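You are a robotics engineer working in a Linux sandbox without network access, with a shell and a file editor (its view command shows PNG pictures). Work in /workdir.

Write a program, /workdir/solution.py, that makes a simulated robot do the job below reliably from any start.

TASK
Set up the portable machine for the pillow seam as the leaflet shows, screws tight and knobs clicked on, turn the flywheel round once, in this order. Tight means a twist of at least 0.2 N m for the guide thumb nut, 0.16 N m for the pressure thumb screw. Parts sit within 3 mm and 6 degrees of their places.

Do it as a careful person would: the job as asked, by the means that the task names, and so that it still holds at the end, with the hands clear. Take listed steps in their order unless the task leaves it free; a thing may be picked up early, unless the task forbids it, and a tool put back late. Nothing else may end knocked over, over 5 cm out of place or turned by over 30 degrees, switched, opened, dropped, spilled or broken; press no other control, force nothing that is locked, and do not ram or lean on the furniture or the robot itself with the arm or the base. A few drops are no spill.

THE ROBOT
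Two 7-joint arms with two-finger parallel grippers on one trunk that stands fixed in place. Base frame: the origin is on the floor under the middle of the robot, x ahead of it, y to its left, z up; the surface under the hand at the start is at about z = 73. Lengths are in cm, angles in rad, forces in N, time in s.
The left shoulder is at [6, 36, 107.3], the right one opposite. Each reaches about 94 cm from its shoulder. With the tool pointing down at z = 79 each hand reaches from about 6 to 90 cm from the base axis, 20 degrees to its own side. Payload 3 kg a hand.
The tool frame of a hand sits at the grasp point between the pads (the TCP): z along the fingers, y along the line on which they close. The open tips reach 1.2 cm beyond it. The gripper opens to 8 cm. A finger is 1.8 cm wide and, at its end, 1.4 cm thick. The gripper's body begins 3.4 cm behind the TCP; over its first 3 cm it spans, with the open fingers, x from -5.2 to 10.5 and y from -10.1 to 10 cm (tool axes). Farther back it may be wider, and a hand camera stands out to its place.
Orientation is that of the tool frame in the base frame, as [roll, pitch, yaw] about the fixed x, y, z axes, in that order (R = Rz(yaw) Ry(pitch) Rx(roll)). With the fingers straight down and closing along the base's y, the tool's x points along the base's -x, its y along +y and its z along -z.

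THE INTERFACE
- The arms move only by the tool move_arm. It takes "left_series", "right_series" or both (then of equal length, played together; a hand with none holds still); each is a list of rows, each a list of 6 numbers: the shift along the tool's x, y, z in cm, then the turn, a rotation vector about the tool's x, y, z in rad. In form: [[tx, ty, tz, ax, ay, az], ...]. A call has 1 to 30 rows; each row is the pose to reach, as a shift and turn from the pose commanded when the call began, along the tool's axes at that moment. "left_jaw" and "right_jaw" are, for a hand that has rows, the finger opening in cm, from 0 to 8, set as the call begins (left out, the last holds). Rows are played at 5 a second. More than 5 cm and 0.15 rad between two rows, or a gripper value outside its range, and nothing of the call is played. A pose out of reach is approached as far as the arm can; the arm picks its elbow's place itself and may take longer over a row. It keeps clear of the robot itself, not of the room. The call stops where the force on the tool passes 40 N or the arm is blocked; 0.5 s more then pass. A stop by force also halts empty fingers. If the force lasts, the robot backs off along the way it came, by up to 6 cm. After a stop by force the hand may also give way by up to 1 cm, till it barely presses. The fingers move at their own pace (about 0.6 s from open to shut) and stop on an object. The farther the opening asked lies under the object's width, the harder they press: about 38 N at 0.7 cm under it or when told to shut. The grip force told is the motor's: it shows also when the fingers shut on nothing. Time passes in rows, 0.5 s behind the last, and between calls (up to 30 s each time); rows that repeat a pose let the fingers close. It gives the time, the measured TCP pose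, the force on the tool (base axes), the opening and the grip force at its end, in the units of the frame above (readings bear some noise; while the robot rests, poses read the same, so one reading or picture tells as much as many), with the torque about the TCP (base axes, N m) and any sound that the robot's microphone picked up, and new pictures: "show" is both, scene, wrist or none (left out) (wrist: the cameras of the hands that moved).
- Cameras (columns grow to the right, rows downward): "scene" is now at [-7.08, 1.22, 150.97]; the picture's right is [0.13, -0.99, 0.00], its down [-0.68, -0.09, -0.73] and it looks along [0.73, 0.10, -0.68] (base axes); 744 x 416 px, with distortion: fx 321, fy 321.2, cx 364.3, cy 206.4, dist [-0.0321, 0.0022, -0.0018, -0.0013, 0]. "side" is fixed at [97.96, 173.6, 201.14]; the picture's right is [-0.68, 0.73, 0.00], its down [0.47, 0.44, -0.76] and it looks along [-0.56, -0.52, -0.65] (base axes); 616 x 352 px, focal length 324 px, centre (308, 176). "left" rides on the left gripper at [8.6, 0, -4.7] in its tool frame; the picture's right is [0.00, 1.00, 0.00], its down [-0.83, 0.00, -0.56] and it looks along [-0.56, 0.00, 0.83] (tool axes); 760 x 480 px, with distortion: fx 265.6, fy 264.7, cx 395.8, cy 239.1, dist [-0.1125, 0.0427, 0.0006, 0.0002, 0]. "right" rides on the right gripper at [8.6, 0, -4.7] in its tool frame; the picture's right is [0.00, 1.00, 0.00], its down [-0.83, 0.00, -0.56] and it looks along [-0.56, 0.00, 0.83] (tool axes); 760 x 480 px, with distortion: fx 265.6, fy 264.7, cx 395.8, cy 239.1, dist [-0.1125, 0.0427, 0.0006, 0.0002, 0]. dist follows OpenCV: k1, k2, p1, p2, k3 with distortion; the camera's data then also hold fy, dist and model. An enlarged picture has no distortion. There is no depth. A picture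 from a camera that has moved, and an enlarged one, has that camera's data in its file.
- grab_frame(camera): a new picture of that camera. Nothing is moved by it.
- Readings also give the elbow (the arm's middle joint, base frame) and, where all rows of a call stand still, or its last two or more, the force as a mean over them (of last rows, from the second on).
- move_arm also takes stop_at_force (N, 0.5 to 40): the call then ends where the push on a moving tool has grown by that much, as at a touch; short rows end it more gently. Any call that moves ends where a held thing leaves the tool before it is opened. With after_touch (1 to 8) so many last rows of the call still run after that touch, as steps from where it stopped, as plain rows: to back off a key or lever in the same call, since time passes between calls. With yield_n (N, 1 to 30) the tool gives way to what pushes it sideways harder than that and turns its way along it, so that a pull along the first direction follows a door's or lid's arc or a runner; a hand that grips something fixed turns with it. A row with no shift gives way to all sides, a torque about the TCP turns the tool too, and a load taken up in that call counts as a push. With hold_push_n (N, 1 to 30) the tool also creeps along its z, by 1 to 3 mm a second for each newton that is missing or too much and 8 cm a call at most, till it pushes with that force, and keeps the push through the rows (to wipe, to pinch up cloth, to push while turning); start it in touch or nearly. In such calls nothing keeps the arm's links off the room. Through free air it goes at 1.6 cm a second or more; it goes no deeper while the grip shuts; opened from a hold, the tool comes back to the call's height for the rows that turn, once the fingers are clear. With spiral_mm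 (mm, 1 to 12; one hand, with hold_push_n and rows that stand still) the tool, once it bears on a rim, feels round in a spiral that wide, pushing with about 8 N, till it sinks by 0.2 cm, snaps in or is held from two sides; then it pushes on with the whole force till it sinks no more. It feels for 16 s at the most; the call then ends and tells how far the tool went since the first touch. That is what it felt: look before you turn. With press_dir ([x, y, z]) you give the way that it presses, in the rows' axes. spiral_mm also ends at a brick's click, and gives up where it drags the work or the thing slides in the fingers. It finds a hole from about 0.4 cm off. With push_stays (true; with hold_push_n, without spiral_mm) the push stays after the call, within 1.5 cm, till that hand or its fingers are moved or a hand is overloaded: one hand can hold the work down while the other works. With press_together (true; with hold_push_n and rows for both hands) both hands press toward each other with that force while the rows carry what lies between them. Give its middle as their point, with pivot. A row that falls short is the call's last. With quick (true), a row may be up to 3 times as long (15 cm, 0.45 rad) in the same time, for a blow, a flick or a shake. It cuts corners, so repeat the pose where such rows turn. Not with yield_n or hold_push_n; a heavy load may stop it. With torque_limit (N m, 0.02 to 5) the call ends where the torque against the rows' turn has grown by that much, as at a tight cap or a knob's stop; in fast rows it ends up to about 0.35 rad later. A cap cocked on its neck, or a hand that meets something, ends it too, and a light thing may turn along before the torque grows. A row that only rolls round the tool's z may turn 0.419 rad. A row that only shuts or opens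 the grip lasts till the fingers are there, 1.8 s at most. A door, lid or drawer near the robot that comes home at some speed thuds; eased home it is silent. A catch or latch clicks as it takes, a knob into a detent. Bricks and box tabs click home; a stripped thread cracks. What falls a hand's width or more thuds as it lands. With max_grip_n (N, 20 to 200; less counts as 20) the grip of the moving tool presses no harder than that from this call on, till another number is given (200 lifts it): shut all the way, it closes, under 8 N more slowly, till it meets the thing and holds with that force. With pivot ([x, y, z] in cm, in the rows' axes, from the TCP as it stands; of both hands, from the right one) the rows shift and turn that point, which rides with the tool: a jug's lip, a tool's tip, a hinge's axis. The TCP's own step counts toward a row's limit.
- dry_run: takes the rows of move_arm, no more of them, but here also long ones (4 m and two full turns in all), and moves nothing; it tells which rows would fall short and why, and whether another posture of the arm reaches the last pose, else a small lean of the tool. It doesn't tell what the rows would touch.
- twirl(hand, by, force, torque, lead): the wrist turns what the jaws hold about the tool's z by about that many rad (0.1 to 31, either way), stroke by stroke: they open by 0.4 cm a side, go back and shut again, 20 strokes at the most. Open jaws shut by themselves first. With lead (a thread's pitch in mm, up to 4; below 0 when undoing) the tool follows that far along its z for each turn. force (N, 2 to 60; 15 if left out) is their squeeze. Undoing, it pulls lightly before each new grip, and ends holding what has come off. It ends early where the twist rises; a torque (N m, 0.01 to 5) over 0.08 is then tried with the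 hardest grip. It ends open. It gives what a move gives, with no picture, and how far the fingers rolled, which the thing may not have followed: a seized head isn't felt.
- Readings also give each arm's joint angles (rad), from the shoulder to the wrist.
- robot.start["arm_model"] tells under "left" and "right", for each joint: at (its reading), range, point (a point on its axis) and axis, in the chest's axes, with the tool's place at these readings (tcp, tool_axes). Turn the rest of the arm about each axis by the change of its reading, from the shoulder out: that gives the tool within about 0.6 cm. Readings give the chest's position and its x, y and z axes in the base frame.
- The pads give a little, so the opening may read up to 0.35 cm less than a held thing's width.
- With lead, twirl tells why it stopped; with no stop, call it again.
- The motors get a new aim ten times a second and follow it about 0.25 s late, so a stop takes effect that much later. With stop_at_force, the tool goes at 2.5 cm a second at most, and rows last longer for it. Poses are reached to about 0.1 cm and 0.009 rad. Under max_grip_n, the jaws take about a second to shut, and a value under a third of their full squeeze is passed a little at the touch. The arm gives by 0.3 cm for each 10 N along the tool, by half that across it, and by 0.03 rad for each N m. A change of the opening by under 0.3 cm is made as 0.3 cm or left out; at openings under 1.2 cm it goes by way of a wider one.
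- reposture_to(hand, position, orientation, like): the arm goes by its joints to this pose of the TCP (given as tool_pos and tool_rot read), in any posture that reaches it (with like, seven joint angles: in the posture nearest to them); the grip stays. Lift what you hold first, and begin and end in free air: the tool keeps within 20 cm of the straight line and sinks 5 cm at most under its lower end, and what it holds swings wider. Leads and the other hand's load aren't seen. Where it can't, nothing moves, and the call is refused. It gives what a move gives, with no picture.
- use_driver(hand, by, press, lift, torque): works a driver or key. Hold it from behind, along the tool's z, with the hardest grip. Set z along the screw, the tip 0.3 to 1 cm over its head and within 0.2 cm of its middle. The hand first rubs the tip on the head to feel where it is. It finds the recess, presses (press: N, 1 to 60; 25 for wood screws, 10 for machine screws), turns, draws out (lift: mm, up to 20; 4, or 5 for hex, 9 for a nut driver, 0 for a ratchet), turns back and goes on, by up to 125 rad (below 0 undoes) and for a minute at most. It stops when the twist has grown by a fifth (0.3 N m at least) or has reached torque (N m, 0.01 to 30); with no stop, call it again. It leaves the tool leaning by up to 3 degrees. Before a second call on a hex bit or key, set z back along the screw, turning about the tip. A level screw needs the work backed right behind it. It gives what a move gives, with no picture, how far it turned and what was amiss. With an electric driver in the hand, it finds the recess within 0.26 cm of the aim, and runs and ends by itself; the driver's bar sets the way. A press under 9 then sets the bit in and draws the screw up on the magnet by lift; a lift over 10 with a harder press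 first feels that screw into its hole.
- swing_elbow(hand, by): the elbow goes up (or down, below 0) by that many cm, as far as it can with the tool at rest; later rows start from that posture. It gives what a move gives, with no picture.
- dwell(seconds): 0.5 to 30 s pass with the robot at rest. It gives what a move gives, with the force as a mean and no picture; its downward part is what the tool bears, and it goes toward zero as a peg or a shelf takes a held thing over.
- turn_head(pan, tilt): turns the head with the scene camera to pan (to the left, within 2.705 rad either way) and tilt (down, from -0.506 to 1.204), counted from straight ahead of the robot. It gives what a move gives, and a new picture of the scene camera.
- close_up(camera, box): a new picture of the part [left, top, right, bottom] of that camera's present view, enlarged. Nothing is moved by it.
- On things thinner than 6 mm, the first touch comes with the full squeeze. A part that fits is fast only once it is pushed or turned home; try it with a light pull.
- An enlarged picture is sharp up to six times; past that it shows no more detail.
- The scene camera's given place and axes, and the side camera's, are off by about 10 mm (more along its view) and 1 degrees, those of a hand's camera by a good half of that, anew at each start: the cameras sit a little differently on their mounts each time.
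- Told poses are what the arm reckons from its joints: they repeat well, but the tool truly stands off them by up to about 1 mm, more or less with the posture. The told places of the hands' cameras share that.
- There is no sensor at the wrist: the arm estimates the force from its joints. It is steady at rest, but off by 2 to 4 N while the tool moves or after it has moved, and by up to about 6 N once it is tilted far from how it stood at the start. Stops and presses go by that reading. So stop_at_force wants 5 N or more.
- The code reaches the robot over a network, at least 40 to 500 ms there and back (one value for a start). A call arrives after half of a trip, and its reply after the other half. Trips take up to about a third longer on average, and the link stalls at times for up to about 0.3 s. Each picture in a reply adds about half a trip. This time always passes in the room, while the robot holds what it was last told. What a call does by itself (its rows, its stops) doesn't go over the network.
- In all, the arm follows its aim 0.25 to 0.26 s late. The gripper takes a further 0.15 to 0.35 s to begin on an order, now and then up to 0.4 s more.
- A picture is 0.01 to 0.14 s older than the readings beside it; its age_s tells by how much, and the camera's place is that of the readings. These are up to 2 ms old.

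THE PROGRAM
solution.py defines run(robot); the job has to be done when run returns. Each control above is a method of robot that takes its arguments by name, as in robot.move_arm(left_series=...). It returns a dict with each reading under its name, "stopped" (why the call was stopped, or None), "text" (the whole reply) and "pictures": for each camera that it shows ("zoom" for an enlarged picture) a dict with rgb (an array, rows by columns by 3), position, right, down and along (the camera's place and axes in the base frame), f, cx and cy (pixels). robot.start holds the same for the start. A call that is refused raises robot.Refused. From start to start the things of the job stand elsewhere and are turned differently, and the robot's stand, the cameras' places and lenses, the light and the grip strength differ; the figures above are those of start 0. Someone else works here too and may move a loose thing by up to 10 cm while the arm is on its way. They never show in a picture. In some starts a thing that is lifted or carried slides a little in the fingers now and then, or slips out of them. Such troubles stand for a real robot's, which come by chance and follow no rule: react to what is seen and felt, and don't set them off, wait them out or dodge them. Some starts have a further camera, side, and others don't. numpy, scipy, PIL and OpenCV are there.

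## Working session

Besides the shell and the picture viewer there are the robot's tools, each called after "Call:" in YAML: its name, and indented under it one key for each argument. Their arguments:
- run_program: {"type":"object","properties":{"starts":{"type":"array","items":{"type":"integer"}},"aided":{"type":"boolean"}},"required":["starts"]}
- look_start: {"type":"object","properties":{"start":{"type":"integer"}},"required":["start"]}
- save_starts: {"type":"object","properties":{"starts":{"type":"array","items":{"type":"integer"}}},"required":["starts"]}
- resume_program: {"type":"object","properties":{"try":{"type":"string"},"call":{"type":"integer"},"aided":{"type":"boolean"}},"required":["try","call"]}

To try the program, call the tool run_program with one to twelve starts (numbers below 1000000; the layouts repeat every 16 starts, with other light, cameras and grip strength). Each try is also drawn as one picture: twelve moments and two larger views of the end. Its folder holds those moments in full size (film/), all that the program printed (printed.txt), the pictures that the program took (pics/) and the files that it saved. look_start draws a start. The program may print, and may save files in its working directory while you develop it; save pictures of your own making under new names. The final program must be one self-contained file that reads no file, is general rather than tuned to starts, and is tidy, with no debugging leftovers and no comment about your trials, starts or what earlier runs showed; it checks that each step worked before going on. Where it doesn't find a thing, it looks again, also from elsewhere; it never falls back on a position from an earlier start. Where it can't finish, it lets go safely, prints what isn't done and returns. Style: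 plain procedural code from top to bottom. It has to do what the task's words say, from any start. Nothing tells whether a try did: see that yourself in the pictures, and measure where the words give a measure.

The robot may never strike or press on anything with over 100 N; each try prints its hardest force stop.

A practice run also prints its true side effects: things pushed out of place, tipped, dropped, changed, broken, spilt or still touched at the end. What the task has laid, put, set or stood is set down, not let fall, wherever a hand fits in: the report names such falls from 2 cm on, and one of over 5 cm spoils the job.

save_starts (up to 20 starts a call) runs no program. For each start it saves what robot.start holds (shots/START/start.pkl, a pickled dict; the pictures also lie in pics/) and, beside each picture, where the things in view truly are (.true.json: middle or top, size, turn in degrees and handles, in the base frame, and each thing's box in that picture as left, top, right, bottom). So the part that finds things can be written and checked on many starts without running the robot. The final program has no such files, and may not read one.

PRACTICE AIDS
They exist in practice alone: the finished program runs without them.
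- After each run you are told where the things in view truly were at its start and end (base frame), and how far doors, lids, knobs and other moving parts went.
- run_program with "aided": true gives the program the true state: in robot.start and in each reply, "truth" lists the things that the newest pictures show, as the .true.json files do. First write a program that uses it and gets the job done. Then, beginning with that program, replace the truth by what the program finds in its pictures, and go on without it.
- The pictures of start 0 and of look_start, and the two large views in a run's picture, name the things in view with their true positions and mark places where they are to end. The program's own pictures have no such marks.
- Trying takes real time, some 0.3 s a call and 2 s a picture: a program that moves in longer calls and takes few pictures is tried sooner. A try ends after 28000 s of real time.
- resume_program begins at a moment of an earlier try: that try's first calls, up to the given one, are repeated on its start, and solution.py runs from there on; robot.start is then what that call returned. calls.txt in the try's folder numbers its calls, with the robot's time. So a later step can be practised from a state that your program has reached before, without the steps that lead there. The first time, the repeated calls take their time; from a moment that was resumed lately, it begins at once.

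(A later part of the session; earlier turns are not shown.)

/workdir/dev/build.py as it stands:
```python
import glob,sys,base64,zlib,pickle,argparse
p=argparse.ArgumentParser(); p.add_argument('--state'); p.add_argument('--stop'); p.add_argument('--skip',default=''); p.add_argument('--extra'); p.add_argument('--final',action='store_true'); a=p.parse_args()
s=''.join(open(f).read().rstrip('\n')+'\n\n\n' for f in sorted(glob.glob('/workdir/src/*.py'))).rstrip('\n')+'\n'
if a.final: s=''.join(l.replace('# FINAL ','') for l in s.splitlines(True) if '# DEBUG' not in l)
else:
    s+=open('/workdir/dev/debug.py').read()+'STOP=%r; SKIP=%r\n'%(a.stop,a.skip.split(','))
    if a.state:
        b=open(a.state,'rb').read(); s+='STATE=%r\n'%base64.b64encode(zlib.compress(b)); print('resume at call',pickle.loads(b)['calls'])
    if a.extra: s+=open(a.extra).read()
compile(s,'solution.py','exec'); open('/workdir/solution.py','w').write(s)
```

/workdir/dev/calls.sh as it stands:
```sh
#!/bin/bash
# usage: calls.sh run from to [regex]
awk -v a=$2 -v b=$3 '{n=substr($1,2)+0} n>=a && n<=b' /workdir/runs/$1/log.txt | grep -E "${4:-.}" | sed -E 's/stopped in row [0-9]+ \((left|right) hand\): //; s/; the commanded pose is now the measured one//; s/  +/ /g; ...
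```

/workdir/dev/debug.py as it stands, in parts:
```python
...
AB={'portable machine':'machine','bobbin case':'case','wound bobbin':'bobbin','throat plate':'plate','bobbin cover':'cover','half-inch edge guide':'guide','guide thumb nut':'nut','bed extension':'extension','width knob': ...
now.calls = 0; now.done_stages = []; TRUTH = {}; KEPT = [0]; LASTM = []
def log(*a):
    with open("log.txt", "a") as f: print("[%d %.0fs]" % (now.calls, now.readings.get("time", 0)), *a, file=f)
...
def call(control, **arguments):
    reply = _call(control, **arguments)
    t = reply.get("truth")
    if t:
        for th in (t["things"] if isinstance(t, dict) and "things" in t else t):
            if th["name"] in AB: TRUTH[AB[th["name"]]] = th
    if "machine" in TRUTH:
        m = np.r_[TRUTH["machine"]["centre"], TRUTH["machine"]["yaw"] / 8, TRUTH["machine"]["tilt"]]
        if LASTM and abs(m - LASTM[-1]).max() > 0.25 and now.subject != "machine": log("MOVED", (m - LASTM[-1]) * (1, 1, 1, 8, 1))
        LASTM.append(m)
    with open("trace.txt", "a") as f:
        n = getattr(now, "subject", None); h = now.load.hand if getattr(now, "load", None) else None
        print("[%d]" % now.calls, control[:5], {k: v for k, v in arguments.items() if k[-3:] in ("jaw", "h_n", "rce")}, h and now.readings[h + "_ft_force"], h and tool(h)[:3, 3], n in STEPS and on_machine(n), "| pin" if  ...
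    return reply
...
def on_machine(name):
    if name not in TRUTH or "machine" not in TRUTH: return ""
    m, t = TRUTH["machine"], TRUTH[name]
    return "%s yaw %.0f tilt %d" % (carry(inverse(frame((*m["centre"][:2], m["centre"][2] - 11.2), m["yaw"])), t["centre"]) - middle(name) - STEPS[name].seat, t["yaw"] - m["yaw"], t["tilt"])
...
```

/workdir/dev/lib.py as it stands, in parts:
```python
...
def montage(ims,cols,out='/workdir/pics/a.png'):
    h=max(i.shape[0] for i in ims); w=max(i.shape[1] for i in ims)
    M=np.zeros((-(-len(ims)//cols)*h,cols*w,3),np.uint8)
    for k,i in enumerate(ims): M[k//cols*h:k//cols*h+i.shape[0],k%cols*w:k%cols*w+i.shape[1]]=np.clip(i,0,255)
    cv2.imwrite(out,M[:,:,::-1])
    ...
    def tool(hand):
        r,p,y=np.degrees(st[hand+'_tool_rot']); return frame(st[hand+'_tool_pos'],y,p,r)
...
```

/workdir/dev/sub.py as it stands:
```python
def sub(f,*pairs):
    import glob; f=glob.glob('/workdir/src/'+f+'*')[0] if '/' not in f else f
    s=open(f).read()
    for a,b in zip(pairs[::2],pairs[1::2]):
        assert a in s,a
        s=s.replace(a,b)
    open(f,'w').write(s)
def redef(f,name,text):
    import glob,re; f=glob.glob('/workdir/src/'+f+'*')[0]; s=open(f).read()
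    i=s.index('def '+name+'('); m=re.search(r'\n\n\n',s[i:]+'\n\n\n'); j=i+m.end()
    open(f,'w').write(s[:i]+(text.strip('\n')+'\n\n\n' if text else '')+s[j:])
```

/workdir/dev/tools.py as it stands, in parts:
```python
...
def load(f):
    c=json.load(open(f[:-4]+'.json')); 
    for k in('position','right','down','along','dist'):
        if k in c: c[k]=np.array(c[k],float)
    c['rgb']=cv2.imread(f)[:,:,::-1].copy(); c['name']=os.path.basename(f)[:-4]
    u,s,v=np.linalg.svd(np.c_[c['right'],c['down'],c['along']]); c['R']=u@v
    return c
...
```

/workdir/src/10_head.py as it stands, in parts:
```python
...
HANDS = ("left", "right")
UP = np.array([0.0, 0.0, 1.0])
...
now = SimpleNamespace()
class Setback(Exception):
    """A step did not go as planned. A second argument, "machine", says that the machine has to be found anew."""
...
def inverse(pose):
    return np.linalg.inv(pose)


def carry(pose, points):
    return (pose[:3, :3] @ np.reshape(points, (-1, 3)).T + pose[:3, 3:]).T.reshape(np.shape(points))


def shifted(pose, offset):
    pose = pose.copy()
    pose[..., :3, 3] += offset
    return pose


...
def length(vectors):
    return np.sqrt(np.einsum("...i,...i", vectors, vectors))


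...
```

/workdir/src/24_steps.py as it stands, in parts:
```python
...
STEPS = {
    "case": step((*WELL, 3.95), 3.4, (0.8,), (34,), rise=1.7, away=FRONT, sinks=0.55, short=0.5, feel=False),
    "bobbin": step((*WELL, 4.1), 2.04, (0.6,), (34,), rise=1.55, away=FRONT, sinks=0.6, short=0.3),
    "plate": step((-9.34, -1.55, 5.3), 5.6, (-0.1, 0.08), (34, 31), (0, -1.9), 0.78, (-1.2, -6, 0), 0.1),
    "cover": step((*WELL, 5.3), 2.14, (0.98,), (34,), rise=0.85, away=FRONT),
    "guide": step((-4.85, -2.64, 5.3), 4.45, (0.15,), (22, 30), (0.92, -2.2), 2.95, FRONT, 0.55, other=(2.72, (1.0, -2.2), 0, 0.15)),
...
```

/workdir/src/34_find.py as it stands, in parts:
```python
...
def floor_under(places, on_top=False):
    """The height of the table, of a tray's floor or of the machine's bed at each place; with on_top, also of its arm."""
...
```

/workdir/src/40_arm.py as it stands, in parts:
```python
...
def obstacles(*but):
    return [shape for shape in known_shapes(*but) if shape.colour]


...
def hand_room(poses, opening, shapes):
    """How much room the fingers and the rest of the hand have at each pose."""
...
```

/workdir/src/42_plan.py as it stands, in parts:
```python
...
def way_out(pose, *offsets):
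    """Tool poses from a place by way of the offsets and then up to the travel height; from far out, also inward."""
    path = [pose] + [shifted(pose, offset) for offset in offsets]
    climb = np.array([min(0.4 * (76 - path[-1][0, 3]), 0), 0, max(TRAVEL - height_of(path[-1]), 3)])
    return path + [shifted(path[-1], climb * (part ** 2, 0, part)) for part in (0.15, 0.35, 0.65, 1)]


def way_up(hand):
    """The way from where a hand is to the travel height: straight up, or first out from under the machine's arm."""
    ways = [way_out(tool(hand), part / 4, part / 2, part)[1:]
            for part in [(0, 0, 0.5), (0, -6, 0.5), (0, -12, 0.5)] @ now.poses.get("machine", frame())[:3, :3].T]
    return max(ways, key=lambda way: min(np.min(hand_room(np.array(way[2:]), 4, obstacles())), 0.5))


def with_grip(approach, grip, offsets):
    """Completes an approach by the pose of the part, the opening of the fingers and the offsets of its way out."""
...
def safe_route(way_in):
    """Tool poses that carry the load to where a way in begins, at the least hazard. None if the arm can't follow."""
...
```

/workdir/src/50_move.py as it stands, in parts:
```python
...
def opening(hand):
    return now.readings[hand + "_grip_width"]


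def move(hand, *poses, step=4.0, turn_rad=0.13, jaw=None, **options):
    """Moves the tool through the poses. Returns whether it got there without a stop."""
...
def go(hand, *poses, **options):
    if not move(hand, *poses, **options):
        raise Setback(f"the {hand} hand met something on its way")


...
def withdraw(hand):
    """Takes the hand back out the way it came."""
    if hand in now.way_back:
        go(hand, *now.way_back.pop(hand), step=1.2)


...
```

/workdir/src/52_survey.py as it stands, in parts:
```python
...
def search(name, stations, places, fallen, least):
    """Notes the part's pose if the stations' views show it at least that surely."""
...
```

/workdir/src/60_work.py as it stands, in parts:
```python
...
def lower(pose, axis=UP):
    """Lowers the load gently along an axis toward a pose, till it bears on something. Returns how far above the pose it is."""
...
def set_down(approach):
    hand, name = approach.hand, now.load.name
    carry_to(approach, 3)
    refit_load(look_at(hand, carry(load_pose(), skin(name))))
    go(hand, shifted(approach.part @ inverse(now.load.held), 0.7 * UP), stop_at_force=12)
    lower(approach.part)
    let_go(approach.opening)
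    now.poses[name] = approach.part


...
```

```bash
cd /workdir; W=130 dev/calls.sh 042_start156 0 999 "plan|seen|found|SETB|stopped|SEATED|MOVED" | head -40; python3 - <<'E'
exec(open('/workdir/dev/lib.py').read())
fs=sorted(glob.glob('runs/042_start156/k*plate.jpg'))[1:7]; print(fs)
montage([cv2.resize(cv2.imread(f)[:,:,::-1],None,fx=.5,fy=.5,interpolation=cv2.INTER_AREA) for f in fs],3)
E
```

```text
[159 277s] plan plate l(59,44) y1 t-0 m6.6 l(51,22) y-45 t0 m8.2 False
[162 283s] seen 0.11 [0.62 0.11 0.43] ERR [4.75 9.04 1.95] tilt 0/0
[162 283s] SETBACK the plate is not where it was
[179 298s] found plate 0.94 ERR [0.05 0.05 -0.02] tilt 0/0
[179 298s] plan drag plate
[182 310s] seen 0.85 [-0.01 0.03 0.1] ERR [0.04 0.09 0.09] tilt 0/0
[184 319s] seen 0.85 [-0.04 0. 0.01] ERR [0.01 0.09 0.09] tilt 0/0
[186 322s] seen 0.82 [-0.01 0. -0.01] ERR [-0. 0.09 0.09] tilt 0/0
[210 353s] found plate 0.89 ERR [0.02 0.14 0.09] tilt 0/0
[210 353s] plan plate l(48,30) y-9 t0 m8.3 l(51,16) y-45 t0 m8.2 False
[213 388s] seen 0.81 [-0.02 -0.01 -0.02] ERR [0.01 0.13 0.07] tilt 0/0
[215 392s] seen 0.73 [0.01 0. -0.] ERR [0.01 0.13 0.07] tilt 0/0
[217 396s] seen 0.81 [-0.01 0. 0.02] ERR [0. 0.13 0.09] tilt 0/0
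[227 416s] plan plate l(51,16) y-45 t31 m5.1 l(67,29) y0 t31 m1.1 True
[231 425s] seen 0.12 [-0.05 0. -0.02] ERR [1.75 1.5 0.12] tilt 0/0
[231 425s] SETBACK the plate is not where it was
[248 442s] found plate 0.98 ERR [0.04 0.06 0.18] tilt 0/0
[248 442s] plan plate r(48,14) y-22 t-0 m8.0 r(51,11) y45 t0 m8.3 False
[252 455s] seen 0.75 [-0.06 -0.18 -0.22] ERR [-0.02 -0.12 -0.04] tilt 0/0
[254 460s] seen 0.73 [-0.01 0.01 -0.04] ERR [-0.03 -0.11 0.01] tilt 0/0
[256 463s] seen 0.85 [0. -0. -0.04] ERR [-0.03 -0.11 0.01] tilt 0/0
[266 484s] plan plate l(51,11) y45 t31 m3.7 l(67,29) y0 t31 m1.1 True
[271 501s] seen 0.19 [-0.25 -0.84 0.22] ERR [1.35 -2.24 0.37] tilt 0/0
[271 501s] SETBACK the plate is not where it was
[288 518s] found plate 0.99 ERR [0.11 0.07 0.12] tilt 0/0
[288 518s] plan plate l(49,13) y23 t-0 m8.1 l(52,14) y-90 t0 m7.0 False
[291 531s] seen 0.83 [-0. 0.03 -0.05] ERR [0.1 0.1 0.07] tilt 0/0
[293 536s] seen 0.75 [-0. 0.01 -0.01] ERR [0.1 0.11 0.06] tilt 0/0
[295 540s] seen 0.83 [-0. -0. 0.01] ERR [0.1 0.11 0.06] tilt 0/0
[305 562s] plan plate l(52,14) y-90 t31 m4.7 l(67,29) y0 t31 m1.1 True
[309 574s] seen 0.30 [-0.11 -0.87 -0.1] ERR [7.19 2.13 0.04] tilt 0/0
[309 574s] SETBACK the plate is not where it was
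[326 593s] found plate 0.96 ERR [0.08 0.15 0.21] tilt 0/0
[326 593s] plan plate l(43,10) y-38 t-0 m8.3 l(51,10) y-45 t0 m8.2 False
[329 618s] seen 0.82 [0.01 -0.01 -0.15] ERR [0.09 0.14 0.06] tilt 0/0
[331 623s] seen 0.84 [-0. 0.01 0.02] ERR [0.09 0.15 0.08] tilt 0/0
[333 626s] seen 0.88 [0.01 -0.01 -0.02] ERR [0.09 0.14 0.06] tilt 0/0
[346 648s] plan plate l(51,10) y-45 t31 m5.2 l(67,29) y0 t31 m1.1 True
[350 658s] seen 0.12 [0.22 -0.03 -0.01] ERR [2.02 1.47 0.13] tilt 0/0
[350 658s] SETBACK the plate is not where it was
['runs/042_start156/k182_002_plate.jpg', 'runs/042_start156/k184_003_plate.jpg', 'runs/042_start156/k186_004_plate.jpg', 'runs/042_start156/k213_005_plate.jpg', 'runs/042_start156/k215_006_plate.jpg', 'runs/042_start156/k217_007_plate.jpg']
```

View /workdir/pics/a.png

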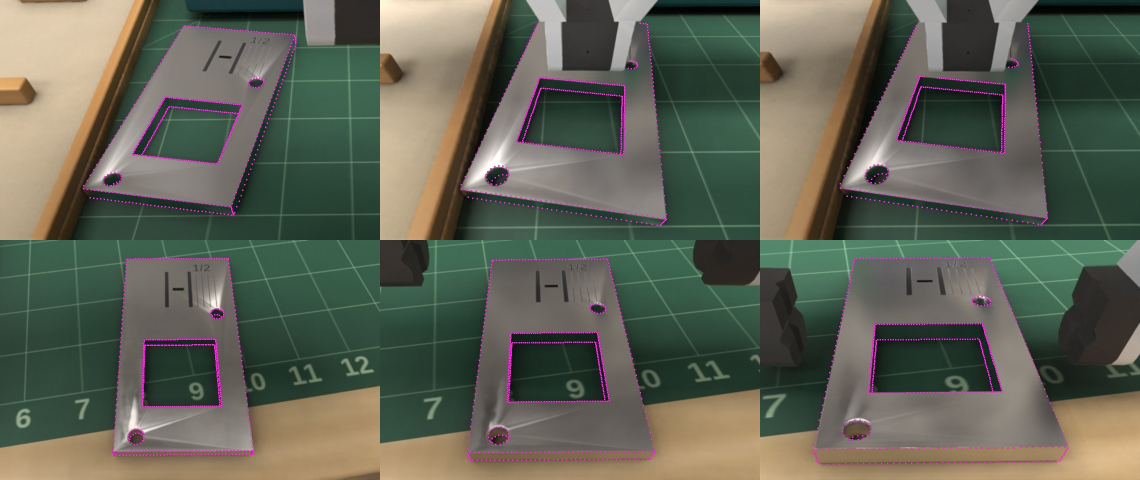

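```bash
cd /workdir; T=runs/042_start156/trace.txt; grep -E "^\[(22[3-9]|23[01]|30[2-9])\]" $T | cut -c1-140; W=160 dev/calls.sh 042_start156 220 231;  W=130 dev/calls.sh 042_start156 351 999 "plan|SETB|stopped|SEATED|MOVED|seen 0.[0-3]"
```

```text
[223] move_ {} [-0.1, -1.1, 0.8] [50.68 16.38 77.38] [ 13.44 -16.95  -2.25] yaw -44 tilt 0  
[224] close {} [-0.1, -1.1, 0.8] [50.68 16.38 77.38] [ 13.44 -16.95  -2.25] yaw -44 tilt 0  
[225] move_ {'stop_at_force': 12} [-0.8, -2.3, 1.2] [50.68 16.24 75.04] [ 13.54 -16.95  -4.55] yaw -45 tilt 0  
[226] move_ {'stop_at_force': 7} [-1.1, -1.9, 2.5] [50.73 16.25 74.3 ] [ 13.54 -16.85  -5.25] yaw -45 tilt 0  
[227] move_ {'left_jaw': 7.3} [-1.6, -1.7, 1.5] [50.76 16.27 74.22] [ 13.54 -16.85  -5.35] yaw -45 tilt 0  
[228] move_ {} None None [ 14.84 -18.65  -5.35] yaw -22 tilt 0  
[229] repos {} None None [ 14.84 -18.65  -5.35] yaw -22 tilt 0  
[230] move_ {'left_jaw': 7.3} None None [ 14.84 -18.65  -5.35] yaw -22 tilt 0  
[231] close {} None None [ 14.84 -18.65  -5.35] yaw -22 tilt 0  
[302] close {} [-0.5, -1.6, -0.2] [52.01 13.9  77.41] [ 16.34 -16.95  -2.25] yaw -90 tilt 0  
[303] move_ {'stop_at_force': 12} [-0.2, -2.6, 1.5] [52.06 13.88 75.08] [ 16.34 -16.95  -4.55] yaw -90 tilt 0  
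[304] move_ {'stop_at_force': 7} [-0.9, -2.4, 2.4] [52.07 13.86 74.33] [ 16.34 -16.95  -5.25] yaw -90 tilt 0  
[305] move_ {'left_jaw': 7.3} [-0.3, -2.1, 2.1] [52.08 13.84 74.23] [ 16.34 -16.95  -5.35] yaw -90 tilt 0  
[306] move_ {} None None [ 19.34 -24.15  -5.35] yaw -38 tilt 0  
[307] repos {} None None [ 19.34 -24.15  -5.35] yaw -38 tilt 0  
[308] move_ {'left_jaw': 7.3} None None [ 19.34 -24.15  -5.35] yaw -38 tilt 0  
[309] close {} None None [ 19.34 -24.15  -5.35] yaw -38 tilt 0  
[221 404s] in hand 0.88 0.92 [-0.02 -0.02 0.14] ERR [-0.04 0.14 0.11] tilt 0/0
[221 404s] route (array([5.22, 4.28]), 13)
[223 409s] posture [0.25 0.45 0.14 2.4 -0.2 0.3 -0.22] [0.42 0.44 -0. 2.41 0.01 0.29 -0.37]
[224 409s] in hand 0.84 0.84 [-0.01 0.01 -0.05] ERR [0.05 0.2 0.06] tilt 0/0
[226 414s] lowered [0.06 -0.09 -0.06] [-1.1, -1.9, 2.5] ERR [0.06 0.11 -0.01] tilt 0/0
[227 416s] plan plate l(51,16) y-45 t31 m5.1 l(67,29) y0 t31 m1.1 True
[231 425s] seen 0.12 [-0.05 0. -0.02] ERR [1.75 1.5 0.12] tilt 0/0
[231 425s] SETBACK the plate is not where it was
[367 674s] plan plate l(49,8) y-22 t-0 m8.3 l(51,10) y-45 t0 m8.2 False
[383 707s] stopped row 6 (left hand): the force on the tool changed [-0.3, -2.6, 1.9] short by [0.04 0.06 -0.11]
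[384 709s] plan plate l(51,10) y-45 t31 m2.2 l(67,29) y0 t31 m1.1 True
[388 718s] seen 0.12 [0.14 0.05 0.02] ERR [1.94 1.55 0.16] tilt 0/0
[388 718s] SETBACK the plate is not where it was
[405 734s] plan plate r(49,8) y-22 t-0 m8.0 r(52,7) y90 t0 m7.0 False
[426 778s] plan plate l(52,7) y90 t31 m2.9 l(67,29) y0 t31 m1.1 True
[431 793s] seen 0.36 [-0.16 -0.52 -0.04] ERR [5.04 -2.12 0.11] tilt 0/0
[431 793s] SETBACK the plate is not where it was
[448 809s] plan plate l(46,9) y57 t31 m3.6 l(67,29) y0 t31 m1.1 True
[477 865s] SEATED plate 0.89 [0.04 0.01 -0.02 0.09 0.02 0.21] true [-0.06 -0.05 -0.15] yaw 0 tilt 0
```

```bash
cd /workdir; cat > /tmp/e1.py <<'E'
exec(open('dev/sub.py').read())
redef('42','way_up','''
def way_up(hand):
    """The way from where a hand is to the travel height: straight up, or first out from under the machine's arm."""
    ways = [way_out(tool(hand))[1:]]
    if floor_under(tool(hand)[:3, 3]) > now.table + 1:
        ways += [way_out(tool(hand), 0.7 * UP, now.poses["machine"][:3, :3] @ (0, -far, 1))[1:] for far in (6, 12)]
    return max(ways, key=lambda way: min(np.min(hand_room(np.array(way[-4:]), round(opening(hand)), obstacles())), 0.3))
''')
sub('60','''    go(hand, shifted(approach.part @ inverse(now.load.held), 0.7 * UP), stop_at_force=12)
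    lower(approach.part)
''','''    last = approach.part @ inverse(now.load.held)
    now.way_back[hand] = [shifted(last, offset) for offset in approach.offsets or (4 * UP,)]
    go(hand, *[shifted(last, offset) for offset in (*approach.offsets[::-1], 0.7 * UP)], stop_at_force=12)
    lower(approach.part)
''')
sub('dev/debug.py','''    with open("trace.txt", "a") as f:''','''    for n, th in TRUTH.items():
        held = getattr(now, "load", None) and now.load.name == n
        if n in LASTP and n != "machine" and not held and length(np.subtract(th["centre"], LASTP[n][0])) > 0.9:
            log("SHIFT", n, np.subtract(th["centre"], LASTP[n][0]), "since", LASTP[n][1], control, "hands %.0f %.0f" % tuple(length(tool(h)[:3, 3] - th["centre"]) for h in HANDS))
        if n not in LASTP or LASTP[n][2] is not th: LASTP[n] = th["centre"], now.calls, th
    with open("trace.txt", "a") as f:''','LASTM = []','LASTM = []; LASTP = {}')
E
python3 /tmp/e1.py; python3 - <<'E'
import glob,re
for f in sorted(glob.glob('/workdir/runs/0[34][125]*/log.txt')):
    if '/042' in f or '/031' in f: continue
    prev=cur=''
    for l in open(f):
        if '] plan' in l or '=====' in l or '] found' in l: prev,cur=cur,l
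        if 'SETBACK the' in l and 'not where it was' in l: print(f.split('/')[3],l.split()[4],'after set-down' if 'False' in prev else 'first visit' if '=====' in prev else 'other',end='; ')
E
```

```text
032_start100 cover first visit; 032_start105 bobbin other; 032_start114 guide first visit; 032_start115 case other; 032_start115 case other; 032_start115 case other; 032_start115 case other; 032_start115 case other; 032_start115 case other; 032_start115 case other; 032_start115 case other; 032_start117 bobbin first visit; 032_start117 guide after set-down; 032_start117 cap first visit; 032_start118 guide after set-down; 032_start122 bobbin first visit; 032_start122 cover first visit; 032_start122 guide first visit; 032_start122 nut other; 032_start123 cover first visit; 032_start124 screw first visit; 032_start126 plate after set-down; 032_start126 screw first visit; 032_start126 spare first visit; 032_start126 pin first visit; 032_start126 felt first visit; 032_start126 felt other; 032_start126 spool first visit; 032_start97 tension first visit; 035_start128 plate after set-down; 035_start128 extension first visit; 035_start130 bobbin first visit; 035_start133 guide after set-down; 035_start134 guide first visit; 035_start135 bobbin first visit; 035_start135 plate after set-down; 035_start135 guide after set-down; 035_start136 guide after set-down; 035_start139 screw other; 035_start139 screw other; 035_start139 screw other; 035_start139 screw other; 035_start139 screw other; 035_start139 screw other; 035_start139 screw other; 035_start139 screw other; 035_start143 bobbin first visit; 035_start143 bobbin other; 035_start143 bobbin other; 035_start143 bobbin other; 035_start143 bobbin other; 035_start143 bobbin other; 035_start143 bobbin other; 035_start143 bobbin other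; 035_start143 bobbin other; 035_start143 bobbin other; 041_start144 plate after set-down; 041_start145 case other; 041_start145 plate after set-down; 041_start145 guide after set-down; 041_start145 pin first visit; 041_start151 case first visit; 041_start152 guide after set-down; 041_start153 guide after set-down; 041_start159 bobbin after set-down; 
```

```bash
cd /workdir; cat > dev/x_drop.py <<'E'

# ---- practice only: lets every part go once on its way, to exercise the recovery
DROPPED = set(); RNG = []
_carry_to = carry_to
def carry_to(approach, height):
    name, hand = now.load.name, approach.hand
    if not RNG: RNG.append(np.random.default_rng(int(now.poses["mat"][0, 3] * 1e4)))
    if name in DROPPED or now.done_stages[-1] == "machine": return _carry_to(approach, height)
    withdraw(hand); offsets = (0 * UP, *approach.offsets)
    route = safe_route([shifted(approach.tool, offset) for offset in (offsets[-1] + height * UP, *offsets[::-1])])
    if route is None or (not approach.offsets and RNG[0].random() < 0.5): return _carry_to(approach, height)
    DROPPED.add(name); k = RNG[0].integers(1, len(route))
    go(hand, *route[:k], step=2.6)
    move(hand, *route[k:k + 4], step=2.6, jaw=now.load.opening)
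    log("DROP", name, k, len(route), carry(inverse(now.poses["machine"]), route[min(k + 1, len(route) - 1), :3, 3]).round(), "->", (np.array(on_machine(name).split("]")[0][1:].split(), float) + STEPS[name].seat).round(1), on_machine(name).split("]")[1])
    raise Setback("dropped")
_carry_out, _find_again, FINDS = carry_out, find_again, []
def find_again(name):
    FINDS.append(name)
    if FINDS.count(name) > 5: raise Setback("given up")
    return _find_again(name)
def print(*a, **k):
    if "file" in k: __import__("builtins").print(*a, **k)
NEEDS = {"bobbin": "case", "cover": "plate", "nut": "guide", "felt": "pin", "spool": "felt", "cap": "spool"}
def carry_out(task):
    if task == "flywheel" or NEEDS.get(task, "") not in ("", *now.fitted): return True
    if not _carry_out(task): log("FAILED", task, on_machine(task))
    return True
def tighten_nut(hand): STEPS["nut"].runs = 0
def tighten_screw(hand): STEPS["screw"].runs = 0
E
python3 dev/build.py --extra dev/x_drop.py
```

```text
(no output)
```

Call:
run_program:
  starts: [160,161,162,163]
  aided: true

```text
start 160: the program ran to its end; ended at 2553 s after 1534 calls; force stops 0; side effects: none; picture: runs/043_start160/film.png
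truly, at the start (base frame, cm): portable machine middle [62.8, 28.0, 84.2], turned 1.0 degrees; bobbin case middle [51.8, 43.0, 74.4], turned -90.0 degrees; wound bobbin middle [56.5, 50.5, 74.3], turned 9.0 degrees; throat plate middle [61.3, 43.5, 74.7], turned -90.0 degrees; bobbin cover middle [51.8, 54.7, 74.5], turned -90.0 degrees; half-inch edge guide middle [72.6, 44.0, 74.3], turned -90.0 degrees; bed extension middle [69.2, 54.0, 75.6], turned -90.0 degrees; spool felt middle [66.8, -13.5, 74.7], turned -90.0 degrees; top spool middle [53.0, -24.1, 75.9], turned 144.0 degrees; spare bobbin middle [55.4, -19.2, 74.3], turned -5.0 degrees; guide thumb nut middle [46.4, 42.5, 74.0], turned 92.0 degrees; pressure thumb screw middle [83.4, -21.5, 73.8], turned 113.0 degrees; tension knob middle [65.7, -2.1, 73.8], turned 170.0 degrees; width knob middle [75.5, -16.6, 74.5], turned -127.0 degrees; spool holder pin middle [63.4, -22.5, 74.5], turned -148.0 degrees; spool cap middle [52.3, -14.9, 74.3], turned 59.0 degrees
truly, at the end (base frame, cm): portable machine middle [74.2, 19.0, 84.2], turned -89.0 degrees; throat plate middle [72.5, 28.3, 78.4], turned -89.0 degrees; bobbin cover middle [70.8, 28.3, 79.0], turned -89.0 degrees; half-inch edge guide middle [71.5, 23.9, 78.8], turned -90.0 degrees; bed extension middle [74.1, 34.7, 76.3], turned -90.0 degrees; spool felt middle [76.2, 10.8, 94.8], turned 93.0 degrees; top spool middle [76.1, 10.8, 97.2], turned -170.0 degrees; spare bobbin middle [76.3, 4.4, 94.4], turned 173.0 degrees; guide thumb nut middle [69.3, 22.3, 80.5], turned -95.0 degrees; pressure thumb screw middle [76.0, 28.9, 95.1], turned -164.0 degrees; tension knob middle [76.1, 23.1, 94.3], turned 144.0 degrees; width knob middle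 [76.1, 17.1, 94.3], turned -6.0 degrees; spool holder pin middle [76.2, 10.7, 96.9], turned 151.0 degrees; spool cap middle [76.2, 10.7, 100.1], turned 78.0 degrees; flywheel middle [76.3, -0.2, 89.8], turned to 36.9 degrees (shut 0.0, open 360.0)
truly, parts that move: flywheel turns from 0 (shut) to 360 (open) degrees: 36.9 at the start, 36.9 to 36.9 on the way, 36.9 at the end

start 161: the program ran to its end; ended at 2619 s after 1899 calls; force stops 0; side effects: none; picture: runs/043_start161/film.png
truly, at the start (base frame, cm): portable machine middle [70.9, -2.7, 84.2], turned 179.0 degrees; bobbin case middle [56.8, 23.0, 74.4], turned -90.0 degrees; wound bobbin middle [74.7, 27.8, 74.3], turned 35.0 degrees; throat plate middle [66.3, 23.5, 74.7], turned -90.0 degrees; bobbin cover middle [56.8, 34.7, 74.5], turned -90.0 degrees; half-inch edge guide middle [87.8, 19.9, 73.6], turned -162.0 degrees; bed extension middle [74.2, 34.0, 75.6], turned -90.0 degrees; spool felt middle [71.8, -33.5, 74.7], turned -90.0 degrees; top spool middle [74.4, -39.8, 75.9], turned 3.0 degrees; spare bobbin middle [75.4, -47.4, 73.6], turned 73.0 degrees; guide thumb nut middle [63.6, 33.2, 74.4], turned 37.0 degrees; pressure thumb screw middle [87.5, -36.3, 73.8], turned -93.0 degrees; tension knob middle [69.4, -23.5, 73.8], turned -76.0 degrees; width knob middle [85.6, -24.8, 73.8], turned -168.0 degrees; spool holder pin middle [68.5, -43.7, 74.7], turned -135.0 degrees; spool cap middle [57.3, -36.0, 74.3], turned -82.0 degrees
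truly, at the end (base frame, cm): portable machine middle [64.3, -2.1, 84.2], turned -110.0 degrees; bobbin case middle [64.5, 8.0, 77.5], turned -94.0 degrees; throat plate middle [66.1, 7.3, 78.4], turned -110.0 degrees; bobbin cover middle [64.5, 7.8, 79.0], turned -110.0 degrees; half-inch edge guide middle [63.6, 3.5, 78.8], turned -111.0 degrees; bed extension middle [69.7, 12.7, 76.3], turned 70.0 degrees; spool felt middle [71.3, -29.0, 74.5], turned -30.0 degrees; top spool middle [74.5, -40.4, 75.9], turned 2.0 degrees; spare bobbin middle [113.4, -5.3, 73.6], turned 101.0 degrees; guide thumb nut middle [60.9, 2.7, 80.5], turned -12.0 degrees; pressure thumb screw middle [69.6, 6.6, 95.1], turned 129.0 degrees; tension knob middle [67.5, 1.1, 94.3], turned 133.0 degrees; width knob middle [65.5, -4.5, 94.3], turned 40.0 degrees; spool holder pin middle [63.3, -10.5, 97.0], turned 10.0 degrees; spool cap middle [57.2, -37.0, 74.3], turned -81.0 degrees; flywheel middle [59.5, -20.7, 89.8], turned to -0.0 degrees (shut 0.0, open 360.0)
truly, parts that move: flywheel turns from 0 (shut) to 360 (open) degrees: -0 at the start, -0 to -0 on the way, -0 at the end

start 162: the program ran to its end; ended at 2436 s after 1475 calls; force stops 0; side effects: none; picture: runs/043_start162/film.png
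truly, at the start (base frame, cm): portable machine middle [67.0, -1.2, 84.2], turned 96.0 degrees; bobbin case middle [46.8, 28.0, 74.4], turned -90.0 degrees; wound bobbin middle [44.4, 32.2, 74.3], turned -10.0 degrees; throat plate middle [56.3, 28.5, 74.7], turned -90.0 degrees; bobbin cover middle [46.8, 39.7, 74.5], turned -90.0 degrees; half-inch edge guide middle [67.6, 29.0, 74.3], turned -90.0 degrees; bed extension middle [64.2, 39.0, 75.6], turned -90.0 degrees; spool felt middle [61.8, -28.5, 74.7], turned -90.0 degrees; top spool middle [51.7, -36.2, 75.9], turned -171.0 degrees; spare bobbin middle [45.9, -39.5, 74.3], turned 141.0 degrees; guide thumb nut middle [59.8, 34.1, 74.4], turned 82.0 degrees; pressure thumb screw middle [71.1, -30.2, 74.5], turned 145.0 degrees; tension knob middle [50.4, -31.6, 74.5], turned 86.0 degrees; width knob middle [75.7, -36.6, 73.8], turned 102.0 degrees; spool holder pin middle [56.3, -37.6, 74.5], turned 176.0 degrees; spool cap middle [42.7, -18.0, 73.6], turned -31.0 degrees
truly, at the end (base frame, cm): portable machine middle [70.1, 4.1, 84.2], turned -90.0 degrees; bobbin case middle [66.9, 13.5, 77.5], turned 136.0 degrees; throat plate middle [68.6, 13.4, 78.4], turned -90.0 degrees; bobbin cover middle [66.9, 13.3, 79.0], turned -90.0 degrees; half-inch edge guide middle [67.5, 9.0, 78.8], turned -90.0 degrees; bed extension middle [70.2, 19.7, 76.3], turned -90.0 degrees; spool felt middle [72.1, -4.3, 94.8], turned -4.0 degrees; top spool middle [72.0, -4.3, 97.2], turned -111.0 degrees; spare bobbin middle [72.0, -10.7, 94.4], turned 103.0 degrees; guide thumb nut middle [65.2, 7.4, 80.5], turned 17.0 degrees; pressure thumb screw middle [72.0, 14.0, 95.1], turned -105.0 degrees; tension knob middle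 [72.0, 8.2, 94.3], turned 132.0 degrees; width knob middle [72.0, 2.2, 94.3], turned 112.0 degrees; spool holder pin middle [72.0, -4.2, 96.9], turned 159.0 degrees; spool cap middle [72.0, -4.3, 100.1], turned -133.0 degrees; flywheel middle [72.0, -15.1, 89.8], turned to 62.8 degrees (shut 0.0, open 360.0)
truly, parts that move: flywheel turns from 0 (shut) to 360 (open) degrees: 62.8 at the start, 62.8 to 62.8 on the way, 62.8 at the end

start 163: the program ran to its end; ended at 3515 s after 2263 calls; force stops 0; side effects: none; picture: runs/043_start163/film.png
truly, at the start (base frame, cm): portable machine middle [64.1, 16.4, 84.2], turned 116.0 degrees; bobbin case middle [46.3, 40.8, 74.4], turned 94.0 degrees; wound bobbin middle [44.4, 50.0, 74.3], turned 50.0 degrees; throat plate middle [56.3, 43.5, 74.7], turned -90.0 degrees; bobbin cover middle [46.8, 54.7, 74.5], turned -90.0 degrees; half-inch edge guide middle [67.6, 44.0, 74.3], turned -90.0 degrees; bed extension middle [63.7, 52.7, 75.6], turned 94.0 degrees; spool felt middle [61.8, -13.5, 74.7], turned -90.0 degrees; top spool middle [57.4, -20.8, 75.9], turned -124.0 degrees; spare bobbin middle [62.2, -17.9, 74.3], turned 179.0 degrees; guide thumb nut middle [52.5, 53.5, 74.4], turned -90.0 degrees; pressure thumb screw middle [76.8, -14.7, 73.8], turned -150.0 degrees; tension knob middle [48.6, -15.8, 74.5], turned -132.0 degrees; width knob middle [67.2, -18.8, 74.5], turned 78.0 degrees; spool holder pin middle [61.8, -21.5, 77.1], turned -90.0 degrees; spool cap middle [54.5, -14.9, 74.3], turned -102.0 degrees
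truly, at the end (base frame, cm): portable machine middle [66.2, 15.1, 84.2], turned -90.0 degrees; bobbin case middle [62.9, 24.4, 77.5], turned -12.0 degrees; wound bobbin middle [43.9, 27.8, 74.0], turned -42.0 degrees; throat plate middle [50.9, 28.1, 73.2], turned -58.0 degrees; bobbin cover middle [62.8, 24.3, 78.9], turned -91.0 degrees; half-inch edge guide middle [53.2, 27.5, 75.2], turned -102.0 degrees; bed extension middle [66.1, 30.7, 76.3], turned 90.0 degrees; spool felt middle [61.8, -13.5, 74.7], turned -90.0 degrees; top spool middle [57.4, -20.8, 75.9], turned -124.0 degrees; spare bobbin middle [68.1, 0.4, 94.4], turned -146.0 degrees; guide thumb nut middle [52.6, 53.4, 74.4], turned -90.0 degrees; pressure thumb screw middle [68.0, 25.0, 95.1], turned -119.0 degrees; tension knob middle [68.0, 19.2, 94.3], turned -118.0 degrees; width knob middle [68.1, 13.2, 94.3], turned -83.0 degrees; spool holder pin middle [65.8, 6.9, 96.9], turned -75.0 degrees; spool cap middle [54.1, -14.0, 74.3], turned -112.0 degrees
```

```bash
cd /workdir; cat > dev/drops.py <<'E'
import glob,re,sys
for f in sorted(glob.glob('/workdir/runs/%s*/log.txt'%sys.argv[1])):
    print('--',f.split('/')[3])
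    for part in open(f).read().split('===== ')[3:]:
        L=part.splitlines(); out=[]; bad=False
        for l in L[1:]:
            m=re.match(r'\[(\d+) \d+s\] (.*)',l)
            if not m: continue
            t=re.sub(r'\s+',' ',m[2]).replace('[ ','[').replace(' ]',']')
            if t.startswith('DROP'): out.append('%s:'%m[1]+re.sub(r' yaw -?\d+','',t[t.index('['):]).replace('. ',' ').replace('.]',']'))
            elif t.startswith('found'):
                e=re.search(r'(\d\.\d\d) ERR \[(.*?)\] tilt (\d+)/(\d+)',t)
                if e and (max(abs(float(x)) for x in e[2].split())>.6 or (abs(int(e[3])-int(e[4]))>12 and not (L[0] in('bobbin','spare bobbin','felt','spool') and abs(180-int(e[3])-int(e[4]))<12))):
                    out.append('f%s(%s)'%(m[1],e[1])); bad|=float(e[1])>.5
                elif not e: out.append('f0')
            elif t.startswith('plan'): out.append(t.split()[1] if t.split()[1] in('drag','clear','up','over') else 'seat' if 'True' in t else 'mv')
            elif t.startswith('SETBACK') and 'dropped' not in t and 'given' not in t: out.append('X%s(%s)'%(m[1],' '.join(t.split()[-3:]))); bad=True
            elif t.startswith('SHIFT') and not t.startswith('SHIFT '+L[0]): out.append('S%s(%s)'%(m[1],t.split()[1])); bad=True
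            elif t.startswith('MOVED'): out.append('M'+m[1]); bad=True
            elif t.startswith('FAILED'): out.append('FAILED'); bad=True
        if bad or len(sys.argv)>2: print(L[0],' '.join(out)[:330])
E
python3 dev/drops.py 043 all
```

```text
-- 043_start160
case seat 104:[-9 -8 16] -> [-9.8 -9.6 0] tilt 0 seat
bobbin seat 171:[-18 -15 8] -> [-20.9 -15.5 1.2] tilt 58 f189(0.89) drag X192(where it was) f209(0.66) up seat
plate mv 306:[-20 -16 7] -> [-22 -13.5 1.4] tilt 5 seat
cover seat 371:[-32 -20 10] -> [-33.1 -21 0.7] tilt 0 seat
guide seat 434:[-20 -18 8] -> [-21.5 -15.7 1.2] tilt 10 seat
nut seat 504:[-17 -22 11] -> [-17.7 -16.3 0] tilt 0 seat
extension seat 569:[-20 -12 11] -> [-14.1 -10.9 1.8] tilt 90 f587(0.43) f595(0.56) f603(0.58) over X677(where it was) over over seat
width knob mv seat 874:[4 -6 22] -> [6.1 -12 0] tilt 180 over seat
tension knob seat 999:[17 -13 7] -> [15.8 -12.7 0] tilt 0 seat
screw mv 1071:[19 -25 8] -> [19 -22.9 -0.1] tilt 0 seat
spare bobbin seat 1140:[22 -4 23] -> [22.1 -4.4 0] tilt 0 seat
pin mv seat 1234:[4 -5 23] -> [4.2 -4.7 5.1] tilt 0 seat
felt seat 1304:[32 -18 7] -> [32.3 -17.8 0.7] tilt 0 seat
spool mv 1372:[10 -23 10] -> [9.6 -21.1 0] tilt 0 seat
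cap seat 1439:[8 -1 29] -> [12.4 -3.7 5.2] tilt 0 clear seat
flywheel 
-- 043_start161
case seat 132:[-9 -8 16] -> [-8.4 -11.5 0] tilt 179 over seat
bobbin seat 255:[-9 -8 18] -> [-9.5 -8 19.1] tilt 0 f273(0.98) seat
plate seat 325:[-11 -9 14] -> [-11.2 -12.7 0.8] tilt 3 seat
cover mv 393:[-32 -13 8] -> [-32.1 -16.1 0.7] tilt 0 seat
guide seat 460:[-38 -18 10] -> [-38.1 -15.6 1] tilt 19 f478(0.71) mv seat
nut seat 546:[-6 -10 17] -> [-7.4 -10.3 0] tilt 0 seat
extension seat 616:[-27 -6 14] -> [-34.6 -4 0.9] tilt 90 over seat
width knob seat 738:[7 14 21] -> [7.8 11.6 0] tilt 0 mv seat
tension knob mv seat 857:[-16 -6 24] -> [-20.1 -7.9 1] tilt 14 f875(0.89) seat
screw mv 929:[16 19 26] -> [16.6 20 -0.1] tilt 0 mv seat
spare bobbin seat 1020:[15 2 28] -> [3.4 28.7 1] tilt 68 f1038(0.08) f1046(0.09) f1054(0.09) f1126(0.09) X1126(to be seen) f1198(0.09) X1198(to be seen) f1270(0.09) X1270(to be seen) f1342(0.09) X1342(to be seen) f1414(0.09) X1414(to be seen) FAILED
pin mv 1430:[24 11 28] -> [36.6 16.2 -2] tilt 99 mv mv seat
felt seat 1544:[23 15 22] -> [23 15.5 0.9] tilt 39 f1562(0.86) mv X1575(missed the felt) f1593(0.09) f1601(0.08) f1609(0.07) f1681(0.05) X1681(to be seen) f0 X1753(to be seen) f0 X1825(to be seen) f1897(0.05) X1897(to be seen) FAILED
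spool 
cap 
flywheel 
-- 043_start162
case seat 108:[-9 -18 8] -> [-9.9 -18 0] tilt 0 seat
bobbin seat 177:[-20 -22 8] -> [-22.3 -23.5 0.7] tilt 0 seat
plate seat 248:[-11 -9 14] -> [-11.6 -12.4 -0] tilt 0 seat
cover mv 316:[-11 -15 5] -> [-11 -15.2 0] tilt 0 seat
guide mv X374(where it was) mv seat 430:[-5 -16 11] -> [-7.4 -12.9 -0] tilt 0 seat
nut seat 497:[-28 -11 8] -> [-29 -10.5 0.7] tilt 0 seat
extension seat 563:[-20 -12 11] -> [-18.2 -9.2 1.4] tilt 145 drag over seat
width knob seat 713:[2 -13 8] -> [5.1 -12.7 0] tilt 0 seat
tension knob seat 781:[-4 2 27] -> [-4.3 0.4 20.9] tilt 18 seat
screw mv 852:[13 -18 8] -> [17.6 -18.6 0.4] tilt 90 up X878(where it was) up seat
spare bobbin seat 990:[21 -4 23] -> [21.6 -2.6 0.4] tilt 90 drag mv seat
pin mv mv seat 1153:[4 -5 23] -> [4.4 -4.8 5.1] tilt 0 seat
felt seat 1227:[14 -18 7] -> [15.4 -18.2 0] tilt 0 seat
spool seat 1294:[8 -9 22] -> [8.5 -11 0] tilt 0 seat
cap seat 1362:[16 -14 19] -> [18.6 -11.2 -0.1] tilt 180 over seat
flywheel 
-- 043_start163
case seat 111:[-9 -14 11] -> [-10.5 -14.5 0] tilt 0 seat
bobbin seat 181:[-35 -22 13] -> [-35 -22 0.7] tilt 0 seat X214(on its way) f232(0.61) f240(0.54) f248(0.74) drag X248(at the bobbin) drag f297(0.63) f305(0.54) f313(0.90) drag X313(at the bobbin) f329(0.46) f337(0.74) clear X341(where it was) FAILED
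plate seat S359(bobbin) 359:[-11 -9 14] -> [-9.5 -10.9 2.9] tilt 31 f377(0.57) f385(0.57) f393(0.28) f464(0.22) X464(to be seen) f536(0.52)
cover seat 553:[-16 -11 20] -> [-18.3 -11.1 0] tilt 0 mv seat X612(in the fingers) X616(on its way) seat
guide mv seat S708(bobbin) S708(plate) 708:[-4 -10 18] -> [-10.3 -13.5 1.6] tilt 90 f727(0.37) f735(0.26) f743(0.22) f814(0.21) X814(to be seen) f886(0.20) X886(to be seen) f958(0.23) X958(to be seen) f1030(0.20) X1030(to be seen) f1102(0.21) X1102(to be seen) FAILED
nut 
extension seat S1119(bobbin) 1119:[-20 -12 11] -> [-20.2 -10.2 0] tilt 0 seat X1152(in the fingers) mv seat
width knob seat S1245(cap) 1245:[34 -11 14] -> [30.5 -8.6 0.7] tilt 180 over seat
tension knob seat 1367:[-4 -13 10] -> [-4.1 -13.5 0] tilt 0 seat X1390(on its way) seat X1414(on its way) seat X1438(on its way) seat X1462(on its way) seat S1486(guide)
screw mv seat 1558:[15 -17 7] -> [17 -20.6 0.4] tilt 90 up mv X1630(on its way) seat X1654(where it was) seat
spare bobbin seat X1725(on its way) seat
pin seat 1796:[8 2 29] -> [8.2 -0.4 20.4] tilt 0 f1815(0.56) f1823(0.54) f1831(0.54) f1902(0.53) drag X1902(at the pin) f1919(0.39) f1927(0.31) f1935(0.31) f2006(0.47) X2006(to be seen) f2078(0.55) seat X2082(where it was) f2098(0.40) f2106(0.60) f2114(0.60) f2185(0.47) X2185(to be seen) f2257(0.59) seat X2261(where it was) FAILED
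felt 
spool 
cap 
flywheel 
```

```bash
cd /workdir; R=043_start163; for c in 214 616 1390 1414 1630 1725; do W=150 dev/calls.sh $R $((c-3)) $c "stopped|!!|machine 0|SHIFT"; grep "^\[$c\]" runs/$R/trace.txt | cut -c1-130; done; W=150 dev/calls.sh $R 608 612; W=150 dev/calls.sh $R 1146 1152 "in hand"; W=150 dev/calls.sh $R 1368 1388 "plan"; grep -h SHIFT runs/043*/log.txt | grep -v "hands [0-9] \|hands [12][0-9] \|hands [0-9]* [0-9]$\|hands [0-9]* [12][0-9]$" | cut -c1-110
```

```text
[214 352s] !! move_arm thud []
[214 352s] stopped row 22 (left hand): the held thing left the tool; [1.3, 1.5, 1.0] short by [-0.19 -0.06 -0.64]
[214] move_ {} [1.3, 1.5, 1.0] [57.92 24.54 89.19] [-0.15 -6.94 -3.67] yaw 270 tilt 92  
[616 1016s] stopped row 2 (right hand): the force on the tool changed [-1.3, -1.6, -1.3] short by [0.03 -0.04 -0.62]
[616] move_ {'stop_at_force': 12} [-1.3, -1.6, -1.3] [49.2  12.04 76.07] [ 12.35 -14.24  -4.99] yaw 0 tilt 4  
[1390 2187s] stopped row 3 (left hand): the force on the tool changed [1.3, -0.8, 2.0] short by [-0.17 0.05 -0.45]
[1390] move_ {'stop_at_force': 12} None None [ -0.  -15.4 -20.5] yaw -27 tilt 0  
[1414 2217s] stopped row 2 (left hand): the force on the tool changed [1.7, 0.8, 4.7] short by [-0.16 0.06 -1.09]
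[1414] move_ {'stop_at_force': 12} None None [ -0.  -15.4 -20.5] yaw -27 tilt 0  
[1630 2574s] stopped row 10 (right hand): the held thing left the tool [-1.1, 0.0, -1.1] short by [-5.42 5.05 -2.92]
[1630] move_ {} [-1.1, 0.0, -1.1] [48.42  3.95 80.5 ] [ 26.1  -20.5  -21.38] yaw -10 tilt 0  
[1725 2753s] !! move_arm thud []
[1725 2753s] stopped row 6 (left hand): the held thing left the tool; [1.9, -0.6, 1.7] short by [-0.13 -0.05 15.17]
[1725] move_ {} [1.9, -0.6, 1.7] [ 62.14 -17.71  91.86] [ 18.2   -6.   -20.08] yaw -87 tilt 0  
[608 1001s] in hand 0.89 0.92 [-0.05 -0.05 0.34] ERR [-0.07 0.07 0.1] tilt 0/1
[608 1001s] route (array([6.23, 16.4]), 9)
[610 1006s] posture [1.36 0.94 -0.59 1.4 -0.07 0.57 1.1] [1.32 0.92 -0.54 1.4 -0.14 0.57 1.14]
[612 1008s] in hand 0.29 0.49 [0.07 -0.57 -19.36] ERR [0.05 0.07 1.08] tilt 19/1
[612 1008s] SETBACK the cover has turned in the fingers
[612 1008s] route (array([16.21, 4.72]), 10)
[1148 1759s] in hand 0.68 0.49 [0.01 0.04 -0.13] ERR [-0.11 0.03 0.07] tilt 0/0
[1152 1765s] in hand 0.48 0.49 [0.03 0.07 1.33] ERR [-0.16 0.02 -0.06] tilt 1/0
[1386 2176s] plan tension knob l(53,19) y-0 t0 m7.4 l(68,19) y-15 t-0 m7.4 True
```

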